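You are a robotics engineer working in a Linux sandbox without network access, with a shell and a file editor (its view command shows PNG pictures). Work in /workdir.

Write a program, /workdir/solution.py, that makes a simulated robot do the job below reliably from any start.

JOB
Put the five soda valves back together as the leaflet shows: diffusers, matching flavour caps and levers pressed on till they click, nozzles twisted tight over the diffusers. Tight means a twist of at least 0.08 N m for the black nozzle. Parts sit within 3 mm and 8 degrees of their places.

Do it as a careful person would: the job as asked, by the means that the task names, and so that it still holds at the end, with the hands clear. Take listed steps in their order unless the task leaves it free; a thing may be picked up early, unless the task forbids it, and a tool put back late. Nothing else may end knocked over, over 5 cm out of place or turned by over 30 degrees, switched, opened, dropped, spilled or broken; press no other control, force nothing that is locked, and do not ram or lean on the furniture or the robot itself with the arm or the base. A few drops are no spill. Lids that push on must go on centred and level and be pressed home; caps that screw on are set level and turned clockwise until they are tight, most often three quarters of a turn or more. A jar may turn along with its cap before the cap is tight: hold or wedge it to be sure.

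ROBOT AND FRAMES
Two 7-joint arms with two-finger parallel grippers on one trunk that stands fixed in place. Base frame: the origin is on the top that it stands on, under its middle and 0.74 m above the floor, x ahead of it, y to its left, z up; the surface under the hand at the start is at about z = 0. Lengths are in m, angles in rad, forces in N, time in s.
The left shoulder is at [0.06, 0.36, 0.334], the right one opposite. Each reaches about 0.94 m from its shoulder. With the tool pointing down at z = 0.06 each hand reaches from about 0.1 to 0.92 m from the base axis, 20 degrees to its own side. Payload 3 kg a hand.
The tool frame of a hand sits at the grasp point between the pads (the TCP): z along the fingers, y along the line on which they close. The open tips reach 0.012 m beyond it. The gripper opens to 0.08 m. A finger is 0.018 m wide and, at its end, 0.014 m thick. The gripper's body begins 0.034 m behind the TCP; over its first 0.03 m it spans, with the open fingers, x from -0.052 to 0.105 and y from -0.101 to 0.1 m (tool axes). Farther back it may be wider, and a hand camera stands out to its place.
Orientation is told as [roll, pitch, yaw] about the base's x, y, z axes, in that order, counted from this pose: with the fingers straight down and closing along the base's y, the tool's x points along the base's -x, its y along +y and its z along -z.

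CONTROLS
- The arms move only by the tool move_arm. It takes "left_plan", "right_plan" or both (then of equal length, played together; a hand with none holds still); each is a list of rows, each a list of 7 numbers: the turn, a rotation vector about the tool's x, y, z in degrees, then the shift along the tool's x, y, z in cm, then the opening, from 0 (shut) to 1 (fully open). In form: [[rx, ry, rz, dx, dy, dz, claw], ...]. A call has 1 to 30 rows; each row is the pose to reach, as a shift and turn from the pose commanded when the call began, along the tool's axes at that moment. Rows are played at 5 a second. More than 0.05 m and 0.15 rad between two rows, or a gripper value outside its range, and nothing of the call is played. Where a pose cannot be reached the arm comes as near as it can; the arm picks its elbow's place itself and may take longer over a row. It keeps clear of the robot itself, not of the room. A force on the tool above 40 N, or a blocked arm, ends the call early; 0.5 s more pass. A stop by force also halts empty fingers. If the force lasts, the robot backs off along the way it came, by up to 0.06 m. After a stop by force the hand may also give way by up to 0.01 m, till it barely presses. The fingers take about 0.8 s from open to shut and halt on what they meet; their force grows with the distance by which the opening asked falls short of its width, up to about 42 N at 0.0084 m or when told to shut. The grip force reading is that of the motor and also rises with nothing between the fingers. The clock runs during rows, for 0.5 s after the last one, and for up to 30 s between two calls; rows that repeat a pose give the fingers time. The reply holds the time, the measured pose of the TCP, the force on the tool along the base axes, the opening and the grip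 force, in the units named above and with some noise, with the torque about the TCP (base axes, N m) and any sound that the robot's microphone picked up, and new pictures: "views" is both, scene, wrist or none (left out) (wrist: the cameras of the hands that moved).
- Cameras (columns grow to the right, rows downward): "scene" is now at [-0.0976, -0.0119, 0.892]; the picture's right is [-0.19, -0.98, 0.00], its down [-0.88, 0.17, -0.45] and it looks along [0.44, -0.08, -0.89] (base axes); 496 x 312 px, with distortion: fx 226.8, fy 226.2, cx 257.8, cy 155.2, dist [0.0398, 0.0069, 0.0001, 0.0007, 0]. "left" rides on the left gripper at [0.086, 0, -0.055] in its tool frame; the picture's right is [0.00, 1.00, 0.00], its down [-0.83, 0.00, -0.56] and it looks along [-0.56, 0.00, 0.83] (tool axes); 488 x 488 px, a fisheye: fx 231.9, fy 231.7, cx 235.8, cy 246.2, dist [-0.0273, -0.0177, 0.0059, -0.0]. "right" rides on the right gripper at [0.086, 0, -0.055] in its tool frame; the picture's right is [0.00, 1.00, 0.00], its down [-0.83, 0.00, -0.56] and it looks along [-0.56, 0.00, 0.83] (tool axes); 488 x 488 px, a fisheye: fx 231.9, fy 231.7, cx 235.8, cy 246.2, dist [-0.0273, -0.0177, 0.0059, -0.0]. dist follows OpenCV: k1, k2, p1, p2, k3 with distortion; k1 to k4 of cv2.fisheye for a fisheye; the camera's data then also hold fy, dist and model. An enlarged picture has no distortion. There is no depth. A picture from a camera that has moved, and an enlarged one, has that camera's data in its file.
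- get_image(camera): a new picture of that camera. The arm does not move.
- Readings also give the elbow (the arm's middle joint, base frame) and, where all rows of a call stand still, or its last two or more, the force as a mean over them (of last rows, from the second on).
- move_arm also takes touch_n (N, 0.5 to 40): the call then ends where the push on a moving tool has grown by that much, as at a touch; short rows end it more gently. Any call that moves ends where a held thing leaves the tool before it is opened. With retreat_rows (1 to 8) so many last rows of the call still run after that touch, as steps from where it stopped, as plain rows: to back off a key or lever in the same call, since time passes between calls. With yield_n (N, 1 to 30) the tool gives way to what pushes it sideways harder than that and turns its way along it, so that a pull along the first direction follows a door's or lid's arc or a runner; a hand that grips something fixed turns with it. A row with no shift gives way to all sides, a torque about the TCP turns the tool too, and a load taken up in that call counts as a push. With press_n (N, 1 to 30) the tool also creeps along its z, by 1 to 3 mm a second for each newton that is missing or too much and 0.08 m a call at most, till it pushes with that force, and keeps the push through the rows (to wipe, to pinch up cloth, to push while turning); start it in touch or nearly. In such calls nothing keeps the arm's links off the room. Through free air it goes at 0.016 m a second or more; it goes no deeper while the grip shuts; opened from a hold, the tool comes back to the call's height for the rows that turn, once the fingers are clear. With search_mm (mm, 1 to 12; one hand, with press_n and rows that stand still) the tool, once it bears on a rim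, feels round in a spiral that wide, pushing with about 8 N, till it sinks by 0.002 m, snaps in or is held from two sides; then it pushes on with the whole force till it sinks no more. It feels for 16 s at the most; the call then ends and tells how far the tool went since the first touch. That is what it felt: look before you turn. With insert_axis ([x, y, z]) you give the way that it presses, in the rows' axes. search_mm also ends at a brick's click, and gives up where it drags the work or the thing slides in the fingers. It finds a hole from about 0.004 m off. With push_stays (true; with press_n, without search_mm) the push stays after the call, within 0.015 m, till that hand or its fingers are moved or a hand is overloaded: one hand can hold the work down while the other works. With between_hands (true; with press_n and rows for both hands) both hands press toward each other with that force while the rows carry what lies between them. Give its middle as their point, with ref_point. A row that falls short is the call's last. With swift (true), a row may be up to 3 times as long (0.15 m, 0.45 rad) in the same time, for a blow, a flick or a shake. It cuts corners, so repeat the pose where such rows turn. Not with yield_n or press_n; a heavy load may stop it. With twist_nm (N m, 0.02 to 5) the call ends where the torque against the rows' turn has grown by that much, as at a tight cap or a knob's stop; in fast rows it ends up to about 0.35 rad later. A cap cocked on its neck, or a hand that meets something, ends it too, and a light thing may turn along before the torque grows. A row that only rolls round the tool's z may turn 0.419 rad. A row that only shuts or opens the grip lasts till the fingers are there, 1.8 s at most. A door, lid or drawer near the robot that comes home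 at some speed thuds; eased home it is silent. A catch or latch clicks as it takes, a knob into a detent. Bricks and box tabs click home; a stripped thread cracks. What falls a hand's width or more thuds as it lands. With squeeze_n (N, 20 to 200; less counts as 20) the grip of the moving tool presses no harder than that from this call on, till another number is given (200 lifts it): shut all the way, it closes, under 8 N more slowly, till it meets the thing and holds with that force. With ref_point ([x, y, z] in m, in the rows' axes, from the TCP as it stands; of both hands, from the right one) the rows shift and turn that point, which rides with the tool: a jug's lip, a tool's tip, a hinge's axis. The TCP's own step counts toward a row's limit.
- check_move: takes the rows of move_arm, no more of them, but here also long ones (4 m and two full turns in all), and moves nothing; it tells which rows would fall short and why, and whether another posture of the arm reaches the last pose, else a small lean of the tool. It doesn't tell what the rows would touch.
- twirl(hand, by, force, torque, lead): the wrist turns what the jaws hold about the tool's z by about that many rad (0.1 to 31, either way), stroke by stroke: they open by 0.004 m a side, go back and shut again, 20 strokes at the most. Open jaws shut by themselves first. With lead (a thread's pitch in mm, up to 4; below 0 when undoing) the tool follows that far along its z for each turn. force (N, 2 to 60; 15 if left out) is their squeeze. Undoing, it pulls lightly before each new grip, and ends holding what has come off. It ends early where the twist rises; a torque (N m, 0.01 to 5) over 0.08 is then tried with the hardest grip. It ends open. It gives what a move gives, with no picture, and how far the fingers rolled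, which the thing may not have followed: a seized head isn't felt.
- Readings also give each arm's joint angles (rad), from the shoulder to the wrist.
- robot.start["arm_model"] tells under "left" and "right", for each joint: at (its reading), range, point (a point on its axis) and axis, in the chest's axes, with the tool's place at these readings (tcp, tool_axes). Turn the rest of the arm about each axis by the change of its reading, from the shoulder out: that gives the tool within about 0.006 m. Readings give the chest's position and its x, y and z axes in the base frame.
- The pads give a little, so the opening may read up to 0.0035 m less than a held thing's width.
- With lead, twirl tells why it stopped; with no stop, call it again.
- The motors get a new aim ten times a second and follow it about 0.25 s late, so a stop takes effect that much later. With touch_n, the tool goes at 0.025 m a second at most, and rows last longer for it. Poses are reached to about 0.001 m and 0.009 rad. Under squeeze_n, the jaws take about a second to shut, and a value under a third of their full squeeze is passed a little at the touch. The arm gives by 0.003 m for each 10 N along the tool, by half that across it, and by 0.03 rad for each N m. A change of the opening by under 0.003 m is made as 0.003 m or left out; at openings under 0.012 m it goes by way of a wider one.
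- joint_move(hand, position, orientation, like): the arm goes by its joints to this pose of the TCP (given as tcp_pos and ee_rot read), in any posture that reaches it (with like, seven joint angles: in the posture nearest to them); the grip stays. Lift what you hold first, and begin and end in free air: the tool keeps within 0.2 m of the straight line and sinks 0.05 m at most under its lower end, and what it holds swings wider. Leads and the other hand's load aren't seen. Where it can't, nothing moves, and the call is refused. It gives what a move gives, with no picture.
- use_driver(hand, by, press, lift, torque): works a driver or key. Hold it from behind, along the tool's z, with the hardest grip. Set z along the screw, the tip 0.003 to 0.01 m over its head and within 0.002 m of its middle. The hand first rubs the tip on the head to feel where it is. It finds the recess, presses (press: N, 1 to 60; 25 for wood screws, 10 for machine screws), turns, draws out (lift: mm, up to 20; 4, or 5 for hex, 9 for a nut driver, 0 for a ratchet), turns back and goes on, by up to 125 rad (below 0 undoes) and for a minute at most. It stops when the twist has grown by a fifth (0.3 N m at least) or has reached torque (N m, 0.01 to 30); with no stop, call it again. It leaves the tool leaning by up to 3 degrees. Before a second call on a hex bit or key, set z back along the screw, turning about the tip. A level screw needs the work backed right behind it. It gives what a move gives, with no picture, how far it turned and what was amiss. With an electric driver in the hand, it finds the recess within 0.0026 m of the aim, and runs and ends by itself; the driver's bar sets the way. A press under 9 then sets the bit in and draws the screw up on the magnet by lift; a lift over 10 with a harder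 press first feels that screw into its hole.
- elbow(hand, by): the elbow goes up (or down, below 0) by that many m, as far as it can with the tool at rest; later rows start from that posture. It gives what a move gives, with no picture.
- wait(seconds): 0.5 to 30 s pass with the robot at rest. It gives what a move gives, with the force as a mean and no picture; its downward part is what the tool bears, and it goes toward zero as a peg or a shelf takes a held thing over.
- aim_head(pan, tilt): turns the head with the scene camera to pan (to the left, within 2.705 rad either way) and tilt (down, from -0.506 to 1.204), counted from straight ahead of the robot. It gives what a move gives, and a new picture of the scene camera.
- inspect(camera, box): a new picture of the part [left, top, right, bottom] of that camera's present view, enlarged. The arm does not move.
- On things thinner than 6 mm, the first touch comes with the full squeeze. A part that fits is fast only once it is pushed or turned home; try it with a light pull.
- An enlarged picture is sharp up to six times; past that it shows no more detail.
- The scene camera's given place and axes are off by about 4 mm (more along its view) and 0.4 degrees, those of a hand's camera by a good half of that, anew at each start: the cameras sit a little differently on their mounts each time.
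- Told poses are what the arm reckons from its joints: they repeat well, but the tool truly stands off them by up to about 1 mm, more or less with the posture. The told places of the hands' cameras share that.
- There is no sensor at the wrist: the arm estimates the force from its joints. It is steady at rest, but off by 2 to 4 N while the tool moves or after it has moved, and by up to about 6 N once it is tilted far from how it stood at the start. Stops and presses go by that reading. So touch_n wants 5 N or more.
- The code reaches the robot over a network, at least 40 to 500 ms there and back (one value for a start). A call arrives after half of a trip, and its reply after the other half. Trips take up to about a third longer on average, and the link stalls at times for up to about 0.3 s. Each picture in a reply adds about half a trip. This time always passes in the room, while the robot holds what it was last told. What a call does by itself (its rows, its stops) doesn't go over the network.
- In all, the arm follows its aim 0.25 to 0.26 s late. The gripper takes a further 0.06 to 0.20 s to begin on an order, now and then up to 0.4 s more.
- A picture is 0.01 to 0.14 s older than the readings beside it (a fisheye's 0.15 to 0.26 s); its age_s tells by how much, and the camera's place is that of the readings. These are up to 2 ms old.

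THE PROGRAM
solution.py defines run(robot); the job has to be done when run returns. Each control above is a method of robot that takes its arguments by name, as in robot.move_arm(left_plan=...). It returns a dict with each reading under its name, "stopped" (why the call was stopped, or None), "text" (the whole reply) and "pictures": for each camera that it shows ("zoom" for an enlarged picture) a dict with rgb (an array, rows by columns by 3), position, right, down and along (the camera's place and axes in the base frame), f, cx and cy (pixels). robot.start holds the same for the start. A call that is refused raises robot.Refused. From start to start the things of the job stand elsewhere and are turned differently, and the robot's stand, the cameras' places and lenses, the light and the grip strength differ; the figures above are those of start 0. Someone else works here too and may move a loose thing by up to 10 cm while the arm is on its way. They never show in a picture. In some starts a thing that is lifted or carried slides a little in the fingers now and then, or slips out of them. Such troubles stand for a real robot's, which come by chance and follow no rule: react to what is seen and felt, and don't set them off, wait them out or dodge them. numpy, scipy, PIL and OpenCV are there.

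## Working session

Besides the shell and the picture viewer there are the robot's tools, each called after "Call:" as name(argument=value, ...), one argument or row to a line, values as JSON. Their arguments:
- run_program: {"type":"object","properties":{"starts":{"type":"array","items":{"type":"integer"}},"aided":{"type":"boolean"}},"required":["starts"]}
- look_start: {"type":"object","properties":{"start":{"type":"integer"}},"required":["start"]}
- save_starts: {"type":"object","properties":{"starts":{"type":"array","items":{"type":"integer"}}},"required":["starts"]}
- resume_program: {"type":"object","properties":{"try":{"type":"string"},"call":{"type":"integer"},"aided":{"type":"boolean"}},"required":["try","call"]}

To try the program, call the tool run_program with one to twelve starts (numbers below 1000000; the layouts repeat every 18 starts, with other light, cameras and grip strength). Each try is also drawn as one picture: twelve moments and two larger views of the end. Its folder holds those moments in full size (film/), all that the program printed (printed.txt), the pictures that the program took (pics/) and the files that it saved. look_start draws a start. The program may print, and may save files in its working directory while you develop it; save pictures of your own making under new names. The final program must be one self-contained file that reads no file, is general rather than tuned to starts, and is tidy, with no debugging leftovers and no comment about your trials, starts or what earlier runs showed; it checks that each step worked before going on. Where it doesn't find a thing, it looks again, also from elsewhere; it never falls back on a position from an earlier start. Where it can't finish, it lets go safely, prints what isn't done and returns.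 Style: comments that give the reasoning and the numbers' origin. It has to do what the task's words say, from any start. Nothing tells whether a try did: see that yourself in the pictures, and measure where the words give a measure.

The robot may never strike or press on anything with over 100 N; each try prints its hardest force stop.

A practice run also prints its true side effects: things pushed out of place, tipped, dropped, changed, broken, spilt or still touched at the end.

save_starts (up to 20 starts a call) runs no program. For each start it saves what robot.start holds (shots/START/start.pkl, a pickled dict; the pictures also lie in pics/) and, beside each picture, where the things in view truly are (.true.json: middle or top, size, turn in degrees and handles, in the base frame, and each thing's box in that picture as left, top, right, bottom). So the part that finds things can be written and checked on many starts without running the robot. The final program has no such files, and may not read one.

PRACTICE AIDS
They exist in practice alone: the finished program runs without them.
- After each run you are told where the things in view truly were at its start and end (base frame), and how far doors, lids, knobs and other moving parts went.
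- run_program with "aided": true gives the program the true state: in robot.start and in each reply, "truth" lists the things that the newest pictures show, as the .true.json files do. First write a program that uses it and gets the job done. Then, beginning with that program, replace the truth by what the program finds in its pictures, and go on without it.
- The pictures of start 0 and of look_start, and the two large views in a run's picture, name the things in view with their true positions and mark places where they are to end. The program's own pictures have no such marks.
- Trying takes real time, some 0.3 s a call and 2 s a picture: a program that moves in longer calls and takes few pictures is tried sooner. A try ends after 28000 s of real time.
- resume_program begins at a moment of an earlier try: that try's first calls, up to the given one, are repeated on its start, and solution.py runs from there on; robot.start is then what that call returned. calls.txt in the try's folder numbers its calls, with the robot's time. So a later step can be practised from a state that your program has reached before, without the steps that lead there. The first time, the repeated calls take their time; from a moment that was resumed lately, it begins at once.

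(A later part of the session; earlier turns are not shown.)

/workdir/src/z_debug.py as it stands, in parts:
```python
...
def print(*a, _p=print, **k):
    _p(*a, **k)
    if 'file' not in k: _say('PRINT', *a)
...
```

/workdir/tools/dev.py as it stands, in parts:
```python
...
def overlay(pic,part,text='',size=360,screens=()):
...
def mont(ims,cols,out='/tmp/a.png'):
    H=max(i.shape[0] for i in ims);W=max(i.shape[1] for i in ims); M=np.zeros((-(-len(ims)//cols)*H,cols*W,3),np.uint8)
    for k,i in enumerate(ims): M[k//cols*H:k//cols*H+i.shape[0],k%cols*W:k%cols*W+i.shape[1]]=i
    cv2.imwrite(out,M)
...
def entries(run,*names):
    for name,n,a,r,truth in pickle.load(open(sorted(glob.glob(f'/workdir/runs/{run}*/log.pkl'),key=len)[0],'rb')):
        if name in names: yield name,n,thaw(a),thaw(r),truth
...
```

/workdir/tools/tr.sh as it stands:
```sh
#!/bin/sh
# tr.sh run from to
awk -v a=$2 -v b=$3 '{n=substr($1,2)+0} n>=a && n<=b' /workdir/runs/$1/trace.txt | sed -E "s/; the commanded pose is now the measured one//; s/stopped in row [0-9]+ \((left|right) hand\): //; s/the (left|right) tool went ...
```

Call:
run_program(
  starts=[68,41,48,19,22,24,26,27],
  aided=true,
)

```text
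start 68: the program ran to its end; ended at 798 s after 486 calls; force stops 0; side effects: none; picture: runs/023_start68/film.png
truly, at the start (base frame, m): white diffuser middle [0.14, 0.042, 0.011], turned -130.0 degrees; white diffuser middle [0.222, 0.254, 0.011], turned 137.0 degrees; white diffuser middle [0.177, -0.186, 0.011], turned -93.0 degrees; white diffuser middle [0.444, 0.184, 0.011], turned 93.0 degrees; white diffuser middle [0.482, -0.001, 0.011], turned -30.0 degrees; black nozzle middle [0.247, 0.144, 0.022], turned -15.0 degrees; black nozzle middle [0.17, -0.024, 0.022], turned 42.0 degrees; black nozzle middle [0.364, 0.08, 0.022], turned -22.0 degrees; black nozzle middle [0.448, 0.091, 0.022], turned 90.0 degrees; black nozzle middle [0.241, -0.011, 0.022], turned 0.0 degrees; brown flavour cap middle [0.411, -0.44, 0.009], turned 109.0 degrees; orange flavour cap middle [0.206, -0.329, 0.009], turned 26.0 degrees; blue flavour cap middle [0.551, -0.562, 0.009], turned 43.0 degrees; green flavour cap middle [0.249, -0.67, 0.009], turned -32.0 degrees; red flavour cap middle [0.449, -0.278, 0.009], turned 95.0 degrees; cup lever middle [0.375, -0.505, 0.05], turned -90.0 degrees
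truly, at the end (base frame, m): white diffuser middle [0.315, -0.162, 0.067], turned -102.0 degrees; white diffuser middle [0.315, -0.23, 0.067], turned -163.0 degrees; white diffuser middle [0.315, -0.094, 0.067], turned -95.0 degrees; white diffuser middle [0.315, -0.298, 0.067], turned 47.0 degrees; white diffuser middle [0.315, -0.366, 0.067], turned 17.0 degrees; black nozzle middle [0.315, -0.23, 0.074], turned 31.0 degrees; black nozzle middle [0.315, -0.298, 0.072], turned -107.0 degrees; black nozzle middle [0.315, -0.366, 0.072], turned -171.0 degrees; black nozzle middle [0.315, -0.094, 0.072], turned -101.0 degrees; black nozzle middle [0.241, -0.011, 0.022], turned 0.0 degrees; brown flavour cap middle [0.611, 0.15, 0.009], turned 139.0 degrees; orange flavour cap middle [0.518, 0.27, 0.009], turned -6.0 degrees; blue flavour cap middle [0.551, -0.562, 0.009], turned 43.0 degrees; green flavour cap middle [0.249, -0.67, 0.009], turned -32.0 degrees; red flavour cap middle [0.449, -0.278, 0.009], turned 95.0 degrees; cup lever middle [0.375, -0.505, 0.05], turned -90.0 degrees
Looking again: the fingers missed the white diffuser
Looking again: the right arm does not get there
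Looking again: the right arm does not get there
Looking again: the right arm does not get there
Looking again: the right arm does not get there
Looking again: the right arm does not get there
Looking again: the right arm does not get there
Looking again: the right arm does not get there
Not finished: the right arm does not get there
calls 486 clock 797.6 real 911

start 41: the program ran to its end; ended at 1177 s after 688 calls; force stops 0; side effects: none; picture: runs/023_start41/film.png
truly, at the start (base frame, m): white diffuser middle [0.484, 0.051, 0.011], turned -58.0 degrees; white diffuser middle [0.263, 0.199, 0.011], turned 179.0 degrees; white diffuser middle [0.35, 0.261, 0.011], turned 47.0 degrees; black nozzle middle [0.187, -0.063, 0.022], turned -68.0 degrees; black nozzle middle [0.24, 0.378, 0.022], turned 179.0 degrees; black nozzle middle [0.51, -0.17, 0.022], turned 123.0 degrees; black nozzle middle [0.32, 0.364, 0.022], turned 67.0 degrees; black nozzle middle [0.453, 0.304, 0.022], turned -57.0 degrees; brown flavour cap middle [0.437, -0.358, 0.009], turned 164.0 degrees; orange flavour cap middle [0.236, -0.151, 0.009], turned -136.0 degrees; blue flavour cap middle [0.543, -0.362, 0.009], turned -152.0 degrees; green flavour cap middle [0.18, -0.14, 0.009], turned -158.0 degrees; red flavour cap middle [0.191, -0.294, 0.009], turned 33.0 degrees; cup lever middle [0.425, -0.405, 0.05], turned -90.0 degrees; cup lever middle [0.425, -0.465, 0.05], turned -90.0 degrees; cup lever middle [0.425, -0.525, 0.05], turned -90.0 degrees
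truly, at the end (base frame, m): white diffuser middle [0.365, -0.266, 0.067], turned -58.0 degrees; white diffuser middle [0.365, -0.198, 0.067], turned -160.0 degrees; white diffuser middle [0.365, -0.062, 0.067], turned -14.0 degrees; black nozzle middle [0.365, -0.198, 0.072], turned 174.0 degrees; black nozzle middle [0.365, -0.062, 0.072], turned 75.0 degrees; black nozzle middle [0.365, -0.266, 0.072], turned -25.0 degrees; black nozzle middle [0.365, -0.13, 0.072], turned -97.0 degrees; black nozzle middle [0.365, 0.006, 0.072], turned 95.0 degrees; brown flavour cap middle [0.313, 0.006, 0.059], turned -121.0 degrees; orange flavour cap middle [0.313, -0.062, 0.059], turned -136.0 degrees; blue flavour cap middle [0.313, -0.13, 0.059], turned -168.0 degrees; green flavour cap middle [0.313, -0.198, 0.059], turned -158.0 degrees; red flavour cap middle [0.313, -0.266, 0.059], turned -161.0 degrees; cup lever middle [0.417, -0.198, 0.094], turned -90.0 degrees; cup lever middle [0.417, -0.062, 0.094], turned -90.0 degrees; cup lever middle [0.417, -0.266, 0.094], turned -90.0 degrees
Looking again: the left arm does not get there
Looking again: no cap is in view and in reach
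calls 687 clock 1176.9 real 1182

start 48: the program ran to its end; ended at 1374 s after 685 calls; force stops 0; side effects: none; picture: runs/023_start48/film.png
truly, at the start (base frame, m): white diffuser middle [0.544, 0.048, 0.011], turned 13.0 degrees; white diffuser middle [0.411, 0.08, 0.011], turned 124.0 degrees; white diffuser middle [0.223, 0.004, 0.011], turned -87.0 degrees; white diffuser middle [0.56, 0.297, 0.011], turned 69.0 degrees; black nozzle middle [0.342, 0.208, 0.022], turned -92.0 degrees; black nozzle middle [0.198, -0.056, 0.022], turned -92.0 degrees; black nozzle middle [0.269, -0.057, 0.022], turned 25.0 degrees; black nozzle middle [0.457, 0.217, 0.022], turned -1.0 degrees; black nozzle middle [0.651, 0.14, 0.022], turned 8.0 degrees; brown flavour cap middle [0.3, -0.455, 0.009], turned -92.0 degrees; orange flavour cap middle [0.2, -0.195, 0.009], turned -133.0 degrees; blue flavour cap middle [0.274, -0.312, 0.009], turned -175.0 degrees; red flavour cap middle [0.496, -0.573, 0.009], turned 130.0 degrees; cup lever middle [0.425, -0.405, 0.05], turned -90.0 degrees; cup lever middle [0.425, -0.465, 0.05], turned -90.0 degrees; cup lever middle [0.425, -0.525, 0.05], turned -90.0 degrees
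truly, at the end (base frame, m): black nozzle middle [0.365, 0.006, 0.072], turned 58.0 degrees; black nozzle middle [0.365, -0.062, 0.072], turned 131.0 degrees; black nozzle middle [0.365, -0.198, 0.072], turned 160.0 degrees; black nozzle middle [0.365, -0.13, 0.072], turned 137.0 degrees; black nozzle middle [0.365, -0.266, 0.072], turned 159.0 degrees; brown flavour cap middle [0.313, 0.006, 0.059], turned 72.0 degrees; orange flavour cap middle [0.313, -0.062, 0.059], turned 47.0 degrees; blue flavour cap middle [0.313, -0.13, 0.059], turned 170.0 degrees; green flavour cap middle [0.313, -0.198, 0.059], turned -28.0 degrees; red flavour cap middle [0.313, -0.266, 0.059], turned -125.0 degrees; cup lever middle [0.417, -0.13, 0.094], turned -90.0 degrees; cup lever middle [0.417, -0.198, 0.094], turned -90.0 degrees; cup lever middle [0.417, -0.266, 0.094], turned -90.0 degrees; cup lever middle [0.417, -0.062, 0.094], turned -90.0 degrees; cup lever middle [0.417, 0.006, 0.094], turned -90.0 degrees
calls 685 clock 1373.5 real 1315

start 19: the program ran to its end; ended at 1093 s after 691 calls; force stops 4, the hardest at 41 N; side effects: none; picture: runs/023_start19/film.png
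truly, at the start (base frame, m): white diffuser middle [0.568, 0.264, 0.011], turned 174.0 degrees; white diffuser middle [0.5, -0.108, 0.011], turned 43.0 degrees; white diffuser middle [0.558, 0.137, 0.011], turned 57.0 degrees; white diffuser middle [0.278, -0.017, 0.011], turned 146.0 degrees; black nozzle middle [0.507, 0.207, 0.022], turned 32.0 degrees; black nozzle middle [0.273, 0.314, 0.022], turned -63.0 degrees; black nozzle middle [0.392, 0.092, 0.022], turned 75.0 degrees; black nozzle middle [0.609, 0.331, 0.022], turned -108.0 degrees; black nozzle middle [0.137, -0.05, 0.022], turned 38.0 degrees; brown flavour cap middle [0.495, -0.171, 0.009], turned 147.0 degrees; orange flavour cap middle [0.328, -0.452, 0.009], turned -121.0 degrees; blue flavour cap middle [0.271, -0.452, 0.009], turned 57.0 degrees; green flavour cap middle [0.14, -0.149, 0.009], turned -121.0 degrees; red flavour cap middle [0.249, -0.174, 0.009], turned -77.0 degrees; cup lever middle [0.425, -0.405, 0.05], turned -90.0 degrees; cup lever middle [0.425, -0.465, 0.05], turned -90.0 degrees
truly, at the end (base frame, m): white diffuser middle [0.365, -0.198, 0.067], turned 62.0 degrees; black nozzle middle [0.365, -0.198, 0.072], turned -144.0 degrees; black nozzle middle [0.365, 0.006, 0.072], turned 133.0 degrees; black nozzle middle [0.365, -0.13, 0.072], turned 63.0 degrees; black nozzle middle [0.365, -0.266, 0.072], turned 102.0 degrees; black nozzle middle [0.365, -0.062, 0.072], turned -25.0 degrees; brown flavour cap middle [0.313, 0.006, 0.059], turned 132.0 degrees; orange flavour cap middle [0.313, -0.062, 0.059], turned 30.0 degrees; blue flavour cap middle [0.313, -0.13, 0.059], turned -139.0 degrees; green flavour cap middle [0.313, -0.198, 0.059], turned 75.0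 degrees; red flavour cap middle [0.313, -0.266, 0.059], turned -63.0 degrees; cup lever middle [0.417, 0.006, 0.094], turned -90.0 degrees; cup lever middle [0.417, -0.266, 0.094], turned -90.0 degrees; cup lever middle [0.417, -0.198, 0.094], turned -90.0 degrees; cup lever middle [0.417, -0.13, 0.094], turned -90.0 degrees; cup lever middle [0.417, -0.062, 0.094], turned -90.0 degrees
Looking again: the white diffuser is not where it was
Looking again: stopped in row 4 (left hand): the force on the tool passed its limit at 41 N (the readings are from after the stop); the commanded pose is now the measured one
Looking again: the left arm does not get there
Looking again: the left arm does not get there
Looking again: the left arm does not get there
calls 691 clock 1093.4 real 1211

start 22: the program ran to its end; ended at 510 s after 315 calls; force stops 0; side effects: none; picture: runs/023_start22/film.png
truly, at the start (base frame, m): white diffuser middle [0.64, 0.085, 0.011], turned -173.0 degrees; white diffuser middle [0.235, -0.093, 0.011], turned -102.0 degrees; white diffuser middle [0.193, 0.033, 0.011], turned -23.0 degrees; white diffuser middle [0.159, -0.061, 0.011], turned 81.0 degrees; white diffuser middle [0.483, -0.04, 0.011], turned 13.0 degrees; black nozzle middle [0.19, 0.125, 0.022], turned 0.0 degrees; black nozzle middle [0.11, -0.089, 0.022], turned 179.0 degrees; black nozzle middle [0.473, -0.12, 0.022], turned -60.0 degrees; black nozzle middle [0.462, 0.06, 0.022], turned -104.0 degrees; black nozzle middle [0.287, 0.117, 0.022], turned 132.0 degrees; brown flavour cap middle [0.586, -0.554, 0.009], turned -99.0 degrees; orange flavour cap middle [0.655, -0.473, 0.009], turned -107.0 degrees; blue flavour cap middle [0.263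, -0.136, 0.009], turned 124.0 degrees; green flavour cap middle [0.272, -0.458, 0.009], turned -179.0 degrees; red flavour cap middle [0.215, -0.406, 0.009], turned -75.0 degrees; cup lever middle [0.425, -0.405, 0.05], turned -90.0 degrees
truly, at the end (base frame, m): white diffuser middle [0.365, -0.062, 0.067], turned -80.0 degrees; white diffuser middle [0.365, 0.006, 0.067], turned -88.0 degrees; white diffuser middle [0.365, -0.198, 0.067], turned -67.0 degrees; white diffuser middle [0.365, -0.13, 0.067], turned 65.0 degrees; white diffuser middle [0.365, -0.266, 0.067], turned 15.0 degrees; black nozzle middle [0.19, 0.125, 0.022], turned 0.0 degrees; black nozzle middle [0.11, -0.089, 0.022], turned 179.0 degrees; black nozzle middle [0.365, -0.198, 0.074], turned -16.0 degrees; black nozzle middle [0.365, -0.266, 0.072], turned 31.0 degrees; black nozzle middle [0.287, 0.117, 0.022], turned 132.0 degrees; brown flavour cap middle [0.586, -0.554, 0.009], turned -99.0 degrees; orange flavour cap middle [0.655, -0.473, 0.009], turned -107.0 degrees; blue flavour cap middle [0.263, -0.136, 0.009], turned 124.0 degrees; green flavour cap middle [0.272, -0.458, 0.009], turned -179.0 degrees; red flavour cap middle [0.215, -0.406, 0.009], turned -75.0 degrees; cup lever middle [0.425, -0.405, 0.05], turned -90.0 degrees
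Looking again: the right arm does not get there
Looking again: the right arm does not get there
Looking again: the right arm does not get there
Looking again: the right arm does not get there
Looking again: the right arm does not get there
Looking again: the right arm does not get there
Looking again: the right arm does not get there
Looking again: the right arm does not get there
Not finished: the right arm does not get there
calls 315 clock 509.8 real 622

start 24: the program ran to its end; ended at 1033 s after 662 calls; force stops 0; side effects: none; picture: runs/023_start24/film.png
truly, at the start (base frame, m): white diffuser middle [0.477, 0.124, 0.011], turned 61.0 degrees; white diffuser middle [0.534, 0.226, 0.011], turned -135.0 degrees; white diffuser middle [0.46, 0.326, 0.011], turned -70.0 degrees; white diffuser middle [0.282, 0.238, 0.011], turned -173.0 degrees; white diffuser middle [0.37, 0.297, 0.011], turned 67.0 degrees; black nozzle middle [0.279, 0.299, 0.022], turned 21.0 degrees; black nozzle middle [0.55, 0.285, 0.022], turned 112.0 degrees; black nozzle middle [0.467, 0.027, 0.022], turned 58.0 degrees; black nozzle middle [0.239, 0.173, 0.022], turned 107.0 degrees; black nozzle middle [0.26, 0.039, 0.022], turned -19.0 degrees; brown flavour cap middle [0.367, -0.324, 0.009], turned -102.0 degrees; orange flavour cap middle [0.237, -0.284, 0.009], turned -153.0 degrees; blue flavour cap middle [0.457, -0.511, 0.009], turned -55.0 degrees; green flavour cap middle [0.213, -0.093, 0.009], turned 134.0 degrees; red flavour cap middle [0.174, -0.46, 0.009], turned 50.0 degrees; cup lever middle [0.425, -0.305, 0.05], turned -90.0 degrees
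truly, at the end (base frame, m): white diffuser middle [0.365, 0.038, 0.067], turned 31.0 degrees; white diffuser middle [0.365, -0.166, 0.067], turned -61.0 degrees; white diffuser middle [0.365, 0.106, 0.067], turned 35.0 degrees; black nozzle middle [0.365, 0.106, 0.072], turned -143.0 degrees; black nozzle middle [0.365, -0.166, 0.072], turned -101.0 degrees; black nozzle middle [0.365, 0.038, 0.072], turned -61.0 degrees; black nozzle middle [0.365, -0.03, 0.072], turned -87.0 degrees; black nozzle middle [0.365, -0.098, 0.072], turned -61.0 degrees; brown flavour cap middle [0.313, 0.106, 0.059], turned 92.0 degrees; orange flavour cap middle [0.313, 0.038, 0.059], turned -17.0 degrees; blue flavour cap middle [0.313, -0.03, 0.059], turned -144.0 degrees; green flavour cap middle [0.313, -0.098, 0.059], turned 134.0 degrees; red flavour cap middle [0.313, -0.166, 0.059], turned -114.0 degrees; cup lever middle [0.417, 0.106, 0.094], turned -90.0 degrees; cup lever middle [0.417, 0.038, 0.094], turned -90.0 degrees; cup lever middle [0.417, -0.166, 0.094], turned -90.0 degrees
calls 662 clock 1033.5 real 1097

start 26: the program ran to its end; ended at 458 s after 261 calls; force stops 0; side effects: valve nozzle2 is still touched; picture: runs/023_start26/film.png
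truly, at the start (base frame, m): white diffuser middle [0.345, 0.349, 0.011], turned -127.0 degrees; white diffuser middle [0.467, 0.115, 0.011], turned 19.0 degrees; white diffuser middle [0.434, 0.249, 0.011], turned -22.0 degrees; white diffuser middle [0.451, 0.348, 0.011], turned 166.0 degrees; white diffuser middle [0.314, 0.39, 0.011], turned -128.0 degrees; black nozzle middle [0.31, 0.222, 0.022], turned -71.0 degrees; black nozzle middle [0.266, 0.153, 0.022], turned -77.0 degrees; black nozzle middle [0.49, -0.15, 0.022], turned -136.0 degrees; black nozzle middle [0.168, 0.168, 0.022], turned 29.0 degrees; black nozzle middle [0.442, 0.194, 0.022], turned 119.0 degrees; brown flavour cap middle [0.188, -0.055, 0.009], turned 39.0 degrees; orange flavour cap middle [0.259, -0.194, 0.009], turned 93.0 degrees; blue flavour cap middle [0.098, -0.231, 0.009], turned 24.0 degrees; green flavour cap middle [0.372, -0.485, 0.009], turned 97.0 degrees; red flavour cap middle [0.252, -0.072, 0.009], turned 140.0 degrees; cup lever middle [0.425, -0.305, 0.05], turned -90.0 degrees
truly, at the end (base frame, m): white diffuser middle [0.365, 0.106, 0.067], turned -81.0 degrees; white diffuser middle [0.365, -0.166, 0.067], turned 20.0 degrees; white diffuser middle [0.365, -0.03, 0.067], turned -97.0 degrees; white diffuser middle [0.365, -0.098, 0.067], turned 165.0 degrees; white diffuser middle [0.365, 0.038, 0.067], turned -35.0 degrees; black nozzle middle [0.31, 0.222, 0.022], turned -71.0 degrees; black nozzle middle [0.266, 0.153, 0.022], turned -77.0 degrees; black nozzle middle [0.318, -0.199, 0.498], turned -85.0 degrees; black nozzle middle [0.168, 0.168, 0.022], turned 29.0 degrees; black nozzle middle [0.442, 0.194, 0.022], turned 119.0 degrees; brown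 flavour cap middle [0.188, -0.055, 0.009], turned 39.0 degrees; orange flavour cap middle [0.259, -0.194, 0.009], turned 93.0 degrees; blue flavour cap middle [0.098, -0.231, 0.009], turned 24.0 degrees; green flavour cap middle [0.372, -0.485, 0.009], turned 97.0 degrees; red flavour cap middle [0.252, -0.072, 0.009], turned 140.0 degrees; cup lever middle [0.425, -0.305, 0.05], turned -90.0 degrees
Looking again: stopped in row 1 (left hand): the force on the tool changed by as much as was asked; the commanded pose now lies on the row's line, as far along as the tool got
Looking again: the left arm does not get there
Looking again: the left arm does not get there
Looking again: the left arm does not get there
Looking again: the left arm does not get there
Looking again: the left arm does not get there
Looking again: the left arm does not get there
Looking again: the left arm does not get there
Not finished: the left arm does not get there
calls 261 clock 458.3 real 590

start 27: the program ran to its end; ended at 1115 s after 644 calls; force stops 0; side effects: none; picture: runs/023_start27/film.png
truly, at the start (base frame, m): white diffuser middle [0.586, 0.243, 0.011], turned -104.0 degrees; white diffuser middle [0.223, 0.371, 0.011], turned -127.0 degrees; white diffuser middle [0.28, 0.372, 0.011], turned 150.0 degrees; white diffuser middle [0.301, 0.447, 0.011], turned 65.0 degrees; white diffuser middle [0.282, 0.511, 0.011], turned 135.0 degrees; black nozzle middle [0.379, 0.346, 0.022], turned -111.0 degrees; black nozzle middle [0.104, 0.122, 0.022], turned -154.0 degrees; black nozzle middle [0.476, 0.016, 0.022], turned -101.0 degrees; black nozzle middle [0.265, 0.12, 0.022], turned 47.0 degrees; black nozzle middle [0.357, 0.278, 0.022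], turned -92.0 degrees; brown flavour cap middle [0.406, -0.252, 0.009], turned 47.0 degrees; orange flavour cap middle [0.194, -0.102, 0.009], turned -168.0 degrees; blue flavour cap middle [0.52, -0.274, 0.009], turned -65.0 degrees; green flavour cap middle [0.457, -0.213, 0.009], turned 19.0 degrees; red flavour cap middle [0.293, -0.313, 0.009], turned 100.0 degrees; cup lever middle [0.425, -0.305, 0.05], turned -90.0 degrees
truly, at the end (base frame, m): white diffuser middle [0.365, -0.03, 0.067], turned -99.0 degrees; black nozzle middle [0.365, 0.106, 0.072], turned -5.0 degrees; black nozzle middle [0.365, 0.038, 0.072], turned -18.0 degrees; black nozzle middle [0.365, -0.166, 0.072], turned 51.0 degrees; black nozzle middle [0.365, -0.098, 0.072], turned 167.0 degrees; black nozzle middle [0.365, -0.03, 0.072], turned 44.0 degrees; brown flavour cap middle [0.313, 0.106, 0.059], turned 138.0 degrees; orange flavour cap middle [0.313, 0.038, 0.059], turned -168.0 degrees; blue flavour cap middle [0.313, -0.03, 0.059], turned 71.0 degrees; green flavour cap middle [0.313, -0.098, 0.059], turned 78.0 degrees; red flavour cap middle [0.313, -0.166, 0.059], turned 85.0 degrees; cup lever middle [0.417, -0.166, 0.094], turned -90.0 degrees; cup lever middle [0.417, -0.098, 0.094], turned -90.0 degrees; cup lever middle [0.417, -0.03, 0.094], turned -90.0 degrees; cup lever middle [0.417, 0.038, 0.094], turned -90.0 degrees; cup lever middle [0.417, 0.106, 0.094], turned -90.0 degrees
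calls 644 clock 1115.0 real 1125
```

```bash
cd /workdir; cat > tools/ctx.sh <<'E'
#!/bin/sh
# ctx.sh run nth-PRINT before after
L=$(grep -n "PRINT" /workdir/runs/$1/trace.txt | sed -n "$2p" | cut -d: -f1)
sed -n "$((L-$3)),$((L+${4:-0}))p" /workdir/runs/$1/trace.txt | sed -E "s/; the commanded pose is now the measured one//; s/stopped in row [0-9]+ \((left|right) hand\): //; s/the (left|right) tool went since the first touch/went/; s/, or is held from two sides//; s/ el [0-9.]+//; s/   +/ /g; s/, / /g" | cut -c1-${W:-200}
E
chmod +x tools/ctx.sh; tools/ctx.sh 023_start22 1 9 2; echo; tools/ctx.sh 023_start26 1 9 8; echo; tools/ctx.sh 023_start19 2 16 8
```

```text
[252 432s] . move_ r {'touch_n': 12} [0.364 -0.1983 0.1012] [-0.003 0.136 0.787] [-0.3 0.3 2.0] 0.0328 j3 0.068  
[253 434s] . move_ r {'touch_n': 12} [0.3641 -0.1995 0.0794] [0.003 0.143 0.787] [0.5 -1.3 0.5] 0.0328 j3 0.063  
[254 435s] . move_ r {'touch_n': 12} [0.3651 -0.1987 0.0796] [-0.004 0.136 0.787] [0.8 -1.9 0.6] 0.0328 j3 0.061  
[255 437s] . move_ r {'touch_n': 12} [0.3643 -0.1985 0.0795] [0.004 0.143 0.787] [1.1 -2.3 1.0] 0.0328 j3 0.065  
[256 439s] . move_ r {'press_n': 6} [0.3643 -0.1988 0.0716] [0.004 0.143 0.787] [0.8 -2.8 1.9] 0.0328 j3 0.061  
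[257 440s] . move_ r  [0.3644 -0.1987 0.0716] [0.004 0.143 0.787] [0.9 -1.5 2.4] 0.0439 j3 0.061  
[258 442s] . move_ r  [0.3674 -0.1948 0.1369] [0.004 0.143 0.787] [-0.9 -1.5 -1.4] 0.0439 j3 0.079  
[259 442s] fit_seated black nozzle [ 0.3648 -0.1985  0.0741] sup 0.85 moved [ 0.1 -0.1  2.6] axis [0. 0. 1.] vs truth [-0.2 -0.5  0.1] tilt 0 black nozzle 0.1s
[260 444s] . move_ r  [0.3675 -0.1948 0.1368] [0.004 0.143 0.787] [-0.9 -1.5 -1.4] 0.0439 j3 0.079  
[260 444s] PRINT Looking again: the right arm does not get there
[261 445s] . move_ r  [0.3675 -0.1948 0.1368] [0.004 0.143 0.787] [-0.9 -1.5 -1.3] 0.0518 j3 0.079  
[262 447s] . move_ r  [0.3714 -0.1919 0.2019] [0.004 0.143 0.787] [-0.5 -2.1 -0.7] 0.0518 j3 0.077  

[243 380s] . move_ l  [0.4899 -0.1503 0.0478] [-0.003 0.0 -0.175] [-0.5 -0.4 -2.0] 0.0439 j3 0.016  
[244 382s] . move_ l {'touch_n': 12} [0.4902 -0.1506 0.0178] [-0.003 0.0 -0.175] [-0.1 -1.9 0.1] 0.0439 j3 0.016  
[245 384s] . move_ l  [0.4903 -0.1505 0.018] [0.004 0.002 -0.175] [-0.4 -1.6 -0.9] 0.033 j3 0.01  
[246 386s] . move_ l  [0.49 -0.1503 0.0824] [0.004 0.002 -0.173] [0.2 0.6 -0.8] 0.0312 j3 0.014  
[247 388s] . joint l  [0.3653 -0.1657 0.1327] [-0.002 -0.002 0.608] [2.4 -0.3 -0.2] 0.0312 j3 0.002  
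[250 390s] fit_block [-0.13 -0.07  0.13] 0.1s
[251 390s] fit_held black nozzle [ 0.3687 -0.1639  0.1398] sup 0.70 moved [3.2 1.7 3.7] axis [0.22 0.16 0.96] vs truth [ 3.7  2.1 23.8] tilt 1 black nozzle 0.3s
[252 393s] . move_ l {'touch_n': 12} [0.3635 -0.1673 0.0977] [-0.005 -0.276 0.614] [1.3 -0.3 -1.3] 0.0307 j3 -0.157  
[253 394s] . move_ l {'touch_n': 12} [0.3639 -0.1678 0.0956] [0.002 -0.279 0.613] [0.4 -1.5 -0.9] 0.0307 j3 -0.157 ["the force on the tool changed by as much as was asked; the commanded pose now lies 
[253 394s] PRINT Looking again: the force on the tool changed by as much as was asked; the commanded pose now lies on the row's line as far along as the tool got
[254 396s] . move_ l  [0.3555 -0.1735 0.1597] [0.002 -0.279 0.613] [-0.3 -1.0 0.6] 0.0307 j3 -0.147  
[254 396s] PRINT Looking again: the left arm does not get there
[255 405s] . move_ l  [0.3485 -0.1785 0.2235] [0.002 -0.279 0.613] [0.4 1.2 -1.3] 0.0307 j3 -0.134  
[255 405s] PRINT Looking again: the left arm does not get there
[256 415s] . move_ l  [0.3407 -0.1844 0.2874] [0.002 -0.279 0.613] [-0.2 -2.2 -3.1] 0.0307 j3 -0.119  
[256 415s] PRINT Looking again: the left arm does not get there
[257 424s] . move_ l  [0.3326 -0.1895 0.3509] [0.002 -0.279 0.613] [0.0 0.1 -0.4] 0.0307 j3 -0.101  
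[257 424s] PRINT Looking again: the left arm does not get there

[237 348s] . move_ l {'touch_n': 12} [0.3647 -0.2678 0.0953] [-0.002 -0.197 0.524] [1.0 1.1 0.7] 0.0332 j3 -0.082  
[238 350s] . move_ l {'touch_n': 12} [0.3626 -0.269 0.0735] [-0.002 -0.194 0.524] [-1.5 0.7 2.9] 0.0332 j3 -0.08  
[239 351s] . move_ l {'touch_n': 12} [0.3631 -0.2679 0.0733] [0.0 -0.188 0.515] [-4.8 -0.6 1.7] 0.0332 j3 -0.077  
[240 352s] . move_ l {'touch_n': 12} [0.363 -0.2678 0.073] [0.003 -0.203 0.52] [-6.9 1.0 3.7] 0.0332 j3 -0.086  
[241 354s] . move_ l {'press_n': 6} [0.3635 -0.2679 0.0728] [0.003 -0.203 0.52] [-7.1 1.8 5.3] 0.0332 j3 -0.086  
[242 361s] . move_ l {'press_n': 10 'search_mm': 4} [0.3651 -0.2659 0.0704] [-0.007 -0.218 0.522] [1.0 -1.3 0.8] 0.0329 j3 -0.098 ['went: [0.0018 0.0022 -0.0024]' 'it sank and bears again'] 
[243 363s] . move_ l  [0.3582 -0.2695 0.1345] [-0.008 -0.222 0.522] [0.0 0.5 0.5] 0.0329 j3 -0.096  
[244 363s] fit_block [ 0.17  0.1  -0.09] 0.1s
[245 363s] fit_held black nozzle [ 0.3582 -0.269 0.1451] sup 0.50 moved [ 0. -0.  0.] axis [-0.02 -0.01  1.  ] vs truth [0.2 1.  7.1] tilt 0 black nozzle 0.2s
[246 366s] . move_ l {'touch_n': 12} [0.365 -0.2673 0.0938] [-0.002 -0.194 0.52] [1.6 -0.6 1.1] 0.0329 j3 -0.082  
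[247 367s] . move_ l {'touch_n': 12} [0.3642 -0.2687 0.0739] [-0.002 -0.196 0.52] [0.5 1.2 3.0] 0.0329 j3 -0.084  
[248 368s] . move_ l {'touch_n': 12} [0.3639 -0.2686 0.0737] [0.007 -0.201 0.519] [0.8 2.1 5.5] 0.0329 j3 -0.086  
[249 369s] . move_ l {'touch_n': 12} [0.3638 -0.2684 0.0738] [-0.003 -0.199 0.52] [0.5 1.3 7.2] 0.0329 j3 -0.086  
[250 372s] . move_ l {'press_n': 6} [0.364 -0.2681 0.0737] [-0.002 -0.199 0.52] [0.3 1.0 5.7] 0.0329 j3 -0.086  
[251 378s] . move_ l {'press_n': 10 'search_mm': 6} [0.365 -0.2658 0.0704] [-0.002 -0.188 0.522] [0.7 0.3 2.8] 0.0325 j3 -0.08 ['went: [0.0009 0.0021 -0.0036]' 'it sank and bears again'] 
[252 379s] . move_ l  [0.3652 -0.2656 0.0775] [0.002 -0.19 0.522] [1.3 -3.2 0.2] 0.0325 j3 -0.082 ['the force on the tool passed its limit at 41 N (the readings are from after the stop)'] 
[252 379s] PRINT Looking again: the force on the tool passed its limit at 41 N (the readings are from after the stop)
[253 380s] . move_ l  [0.3654 -0.2658 0.0803] [0.007 -0.192 0.522] [-0.6 -2.2 -0.1] 0.0322 j3 -0.08 ['the force on the tool passed its limit at 40 N (the readings are from after the stop)'] 
[253 380s] PRINT Looking again: the left arm does not get there
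[254 388s] . move_ l  [0.366 -0.2653 0.0893] [0.007 -0.192 0.52] [-0.9 2.1 3.0] 0.0322 j3 -0.08 ['the force on the tool passed its limit at 40 N (the readings are from after the stop)'] 
[254 388s] PRINT Looking again: the left arm does not get there
[255 394s] . move_ l  [0.3661 -0.2655 0.105] [0.007 -0.192 0.522] [-2.0 3.4 5.3] 0.0254 j3 -0.08 ['the force on the tool passed its limit at 40 N (the readings are from after the stop)'] 
[255 394s] PRINT Looking again: the left arm does not get there
[256 401s] . move_ l  [0.3658 -0.2651 0.1326] [0.007 -0.192 0.52] [-0.3 0.3 1.3] 0.0 j3 -0.08 ['the held thing left the tool'] 
[257 402s] . joint l  [0.3657 -0.2652 0.1328] [0.005 -0.192 0.52] [-1.1 0.2 1.6] 0.0 j3 -0.007  
```

```bash
cd /workdir; cat /tmp/h.py | head -20; for r in runs/023*; do echo $r; grep fit_held $r/trace.txt | awk '{print}' | python3 -c "
import sys,re
for l in sys.stdin:
    m=re.search(r'moved \[(.*?)\] axis \[(.*?)\] vs truth \[(.*?)\] tilt (\d+)',l)
    if not m: print('  ?',l[:100]); continue
    mv,ax,tr=[list(map(float,g.split())) for g in m.groups()[:3]]
    if max(map(abs,mv+tr))>1.5 or int(m[4])>2: print('  ',re.sub(' +',' ',l.strip())[:170])
"; done; W=170 tools/tr.sh 023_start19 228 237;  W=170 tools/tr.sh 023_start19 257 285
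```

```text
exec(open('/workdir/tools/dev.py').read())
for run in sorted(glob.glob(f'/workdir/runs/{sys.argv[1]}*')):
    run=os.path.basename(run); o=[]; N=0
    for name,n,a,r,truth in pickle.load(open(f'/workdir/runs/{run}/log.pkl','rb')):
        if name!='fit_held': continue
        part=thaw(a[1]); tool=thaw(a[2]); res=thaw(r)
        T=[t for t in truth or [] if t['name'].endswith(part.kind.name)]
        t=min(T,key=lambda t:np.linalg.norm(part.middle-t['centre']),default=None); N+=1
        d=(t['centre']-part.middle)@tool.axes*1000 if t else np.zeros(3)
        if np.linalg.norm(d)>30: d*=0; t=None
        m=(res[0].middle-part.middle)@tool.axes*1000
        if np.linalg.norm(d)>1.6 or np.linalg.norm(m)>1.2 or res[1]<0.5 or t and t['tilt']>2: o.append(f"{n} {part.kind.name[:3]} true{d.round(1)} tilt {t and t['tilt']} fit{m.round(1)} s{res[1]:.2f}")
    print(run,N,*o,sep='\n   ' if o else ' ')
runs/023_start19
   [102 132s] fit_held white diffuser [ 0.3653 -0.2666 0.132 ] sup 0.55 moved [ 0. -0.8 0. ] axis [-0. -0. 1.] vs truth [ 0.3 -1.6 0. ] tilt 1 white diffuser 0.5s
   [236 345s] fit_held black nozzle [ 0.3674 -0.2645 0.1436] sup 0.78 moved [2.4 1.8 7.2] axis [0.17 0.1 0.98] vs truth [2.4 1.5 6.6] tilt 0 black nozzle 0.3s
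   [245 363s] fit_held black nozzle [ 0.3582 -0.269 0.1451] sup 0.50 moved [ 0. -0. 0.] axis [-0.02 -0.01 1. ] vs truth [0.2 1. 7.1] tilt 0 black nozzle 0.2s
   [599 978s] fit_held black lever [ 0.4173 -0.1299 0.1588] sup 0.65 moved [0.2 0. 0. ] axis [-0. 0. 1.] vs truth [ 0.3 -135.9 64.8] tilt 0 cup lever 0.4s
   [651 1041s] fit_held black lever [ 0.4174 -0.0626 0.159 ] sup 0.57 moved [ 0.5 0. -0. ] axis [ 0. -0. 1.] vs truth [ 0.4 -68.6 65. ] tilt 0 cup lever 0.4s
runs/023_start22
runs/023_start24
   [397 680s] fit_held green cap [ 0.3137 -0.0983 0.1234] sup 0.71 moved [-0. -0.1 0. ] axis [-0. 0. 1.] vs truth [ 1.7 -0.3 0.4] tilt 0 green flavour cap 0.2s
   [564 912s] fit_held black lever [ 0.4172 -0.0977 0.1592] sup 0.70 moved [-0.3 -0. 0. ] axis [0. 0. 1.] vs truth [ 0.2 -203.7 65.2] tilt 0 cup lever 0.3s
   [623 984s] fit_held black lever [ 0.4168 -0.0312 0.1593] sup 0.69 moved [-0.2 0. 0. ] axis [ 0. -0. 1.] vs truth [ -0.2 -137.2 65.3] tilt 0 cup lever 0.3s
runs/023_start26
   [251 390s] fit_held black nozzle [ 0.3687 -0.1639 0.1398] sup 0.70 moved [3.2 1.7 3.7] axis [0.22 0.16 0.96] vs truth [ 3.7 2.1 23.8] tilt 1 black nozzle 0.3s
runs/023_start27
   [175 271s] fit_held white diffuser [ 0.3752 -0.0961 0.1302] sup 0.68 moved [-0.1 0.6 0. ] axis [-0. -0. 1.] vs truth [-1.8 -0.1 0.2] tilt 1 white diffuser 0.4s
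   [202 318s] fit_held white diffuser [0.3794 0.0386 0.1292] sup 0.67 moved [ 0. 0.3 -0. ] axis [0. 0. 1.] vs truth [-1.6 -0.4 0.2] tilt 0 white diffuser 0.2s
   [552 979s] fit_held black lever [0.4176 0.0371 0.1593] sup 0.76 moved [-0.2 -0. 0. ] axis [ 0. -0. 1.] vs truth [ 0.6 203.1 65.3] tilt 0 cup lever 0.3s
   [605 1054s] fit_held black lever [0.4173 0.1054 0.1592] sup 0.70 moved [-0.4 -0. -0. ] axis [-0. -0. 1.] vs truth [ 0.3 203.4 65.2] tilt 0 cup lever 0.3s
runs/023_start41
   [616 1073s] fit_held black lever [ 0.4178 -0.1288 0.1592] sup 0.63 moved [-0. -0. 0.] axis [0. 0. 1.] vs truth [ 0.8 69.2 65.2] tilt 0 cup lever 0.3s
   [643 1110s] fit_held black lever [0.4162 0.0077 0.159 ] sup 0.61 moved [-0.3 -0. 0. ] axis [0. 0. 1.] vs truth [ -0.8 205.7 65. ] tilt 0 cup lever 0.3s
runs/023_start48
   [621 1263s] fit_held black lever [0.4171 0.0064 0.1591] sup 0.71 moved [ 0. 0. -0.] axis [ 0. -0. 1.] vs truth [ 0.1 136.4 65.1] tilt 0 cup lever 0.3s
   [673 1348s] fit_held black lever [ 0.4167 -0.0618 0.159 ] sup 0.77 moved [-0. 0.5 -0. ] axis [0. 0. 1.] vs truth [-0.3 68.2 65. ] tilt 0 cup lever 0.3s
runs/023_start68
[228 336s] . move_ l  [0.6098 0.3294 0.0836] [-0.004 -0.002 -0.003] [-0.5 2.1 0.7] 0.0332 j3 0.003  
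[229 338s] . joint l  [0.61 0.3294 0.2394] [-0.004 0.0 -0.003] [0.4 2.0 0.7] 0.0332 j3 0.003  
[230 340s] . joint l  [0.5843 0.0115 0.2447] [-0.005 0.002 0.253] [-0.1 0.8 0.9] 0.0332 j3 0.019  
[231 342s] . joint l  [0.3662 -0.2651 0.24] [0.002 -0.002 0.52] [-0.9 1.7 0.7] 0.0332 j3 0.028  
[232 344s] . joint l  [0.3653 -0.2662 0.1332] [0.004 -0.002 0.52] [-0.1 1.6 1.1] 0.0332 j3 0.028  
[235 345s] fit_block [0.08 0.22 0.27] 0.1s
[236 345s] fit_held black nozzle [ 0.3674 -0.2645  0.1436] sup 0.78 moved [2.4 1.8 7.2] axis [0.17 0.1  0.98] vs truth [2.4 1.5 6.6] tilt 0 black nozzle 0.3s
[237 348s] . move_ l {'touch_n': 12} [0.3647 -0.2678 0.0953] [-0.002 -0.197 0.524] [1.0 1.1 0.7] 0.0332 j3 -0.082  
[257 402s] . joint l  [0.3657 -0.2652 0.1328] [0.005 -0.192 0.52] [-1.1 0.2 1.6] 0.0 j3 -0.007  
[258 404s] . joint l  [0.5274 0.086 0.4325] [0.242 0.033 0.326] [-0.1 1.1 -1.0] 0.0 j3 -0.031  
[259 406s] . joint l  [0.3107 0.3597 0.6198] [0.0 0.387 -0.002] [2.3 1.6 -0.2] 0.0 j3 0.002  
[261 409s] . move_ l  [0.3106 0.3597 0.6198] [0.0 0.386 -0.002] [2.4 1.7 -0.2] 0.0797 j3 0.002  
[264 411s] . move_ r  [0.3101 -0.3602 0.6197] [0.002 0.384 0.003] [-0.7 0.1 0.1] 0.0797 j3 -0.003  
[266 411s] locate [ 0.454 -0.466  0. ] 0.000 0.67 0.8s
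[266 411s] find_levers [array([ 0.424 -0.406]) array([ 0.424 -0.466]) array([ 0.424 -0.526]) array([ 0.484 -0.436]) array([ 0.484 -0.496])] 0.1s
[266 411s] find_parts ['blue cap [ 0.272 -0.452]' 'black nozzle [ 0.138 -0.05 ]' 'orange cap [ 0.328 -0.452]' 'black nozzle [0.392 0.092]' 'green cap [ 0.14 -0.15]' 'red 
[267 416s] . move_ l  [0.3096 0.3596 0.62] [0.0 0.386 -0.002] [2.4 1.7 -0.1] 0.0437 j3 0.002  
[268 419s] . joint l  [0.5194 0.0727 0.4326] [0.141 0.131 0.271] [0.6 1.8 -0.3] 0.0437 j3 0.084  
[269 420s] . joint l  [0.3645 -0.2668 0.1376] [0.004 0.002 0.523] [1.0 2.2 1.5] 0.0437 j3 0.009  
[272 422s] fit_seated black nozzle [ 0.3645 -0.2674  0.0751] sup 0.91 moved [-0.1  0.2  2.9] axis [0. 0. 1.] vs truth [-0.5 -1.4  1.1] tilt 0 black nozzle 0.1s
[273 423s] . move_ l  [0.3645 -0.2676 0.1377] [0.002 0.004 0.523] [1.2 2.3 1.3] 0.0437 j3 0.01  
[274 424s] . joint l  [0.3645 -0.2675 0.1376] [0.002 0.004 0.523] [1.2 2.3 1.3] 0.0437 j3 0.01  
[277 429s] . move_ l {'touch_n': 12} [0.3646 -0.2678 0.0723] [-0.003 -0.003 0.524] [-1.0 1.0 0.7] 0.0437 j3 0.005  
[278 446s] . twirl l {'by': 9 'force': 30 'torque': 0.22 'lead': 4} [0.3644 -0.2671 0.0714] [0.002 -0.002 -1.737] [-1.1 0.7 0.2] 0.0499 j3 0.412 ['fingers rolled: 2.967' 
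[279 447s] . move_ l  [0.3644 -0.267 0.0714] [0.002 -0.002 -1.737] [-1.1 0.7 0.1] 0.044 j3 0.412  
[280 448s] . move_ l  [0.3645 -0.2664 0.1367] [0.002 -0.004 -1.737] [-0.1 1.0 0.0] 0.044 j3 0.452  
[281 448s] fit_seated black nozzle [ 0.3649 -0.2676  0.0734] sup 0.79 moved [ 0.3 -0. 1.3] axis [0. 0. 1.] vs truth [-0.1 -1.6  1.4] tilt 0 black nozzle 0.1s
[281 448s] plan black nozzle [0.508 0.206] left valve 1 to [ 0.3653 -0.1981  0.05  ] grips 32 pitch 0 cost 1.41 7.1s
[282 456s] . move_ l  [0.3642 -0.2665 0.1363] [0.002 -0.002 -1.737] [-0.1 1.1 -0.1] 0.044 j3 0.452  
[283 457s] . elbow l {'by': 0.3} [0.3644 -0.2665 0.1362] [0.002 -0.002 -1.737] [-0.4 0.8 -0.2] 0.044 j3 0.295 ['left hand out of reach approached as far as the arm can: r
[284 458s] . joint l  [0.3639 -0.2664 0.1362] [0.002 -0.002 -1.738] [-0.9 1.6 -0.3] 0.044 j3 0.024  
[285 460s] . joint l  [0.5075 -0.0373 0.1064] [0.002 -0.002 -0.866] [0.1 1.4 1.9] 0.044 j3 0.01  
```

```bash
cd /workdir; cat > /tmp/v.py <<'E'
exec(open('/workdir/tools/dev.py').read())
ims=[]
for run,ns in (('023_start19',(236,102)),('023_start26',(251,)),('023_start27',(175,552))):
    for name,n,a,r,T in entries(run,'fit_held'):
        if n in ns:
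            im=np.ascontiguousarray(a[0].data['rgb'][...,::-1]); im=(255*(im/255.)**0.55).astype(np.uint8); im=cv2.resize(im,None,fx=400/max(im.shape),fy=400/max(im.shape))
            ims+=[im]
            if n==236: ims+=[overlay(a[0],a[1],f'{run} {n} prior',400)]
mont(ims,3)
E
python3 /tmp/v.py
```

```text
(no output)
```

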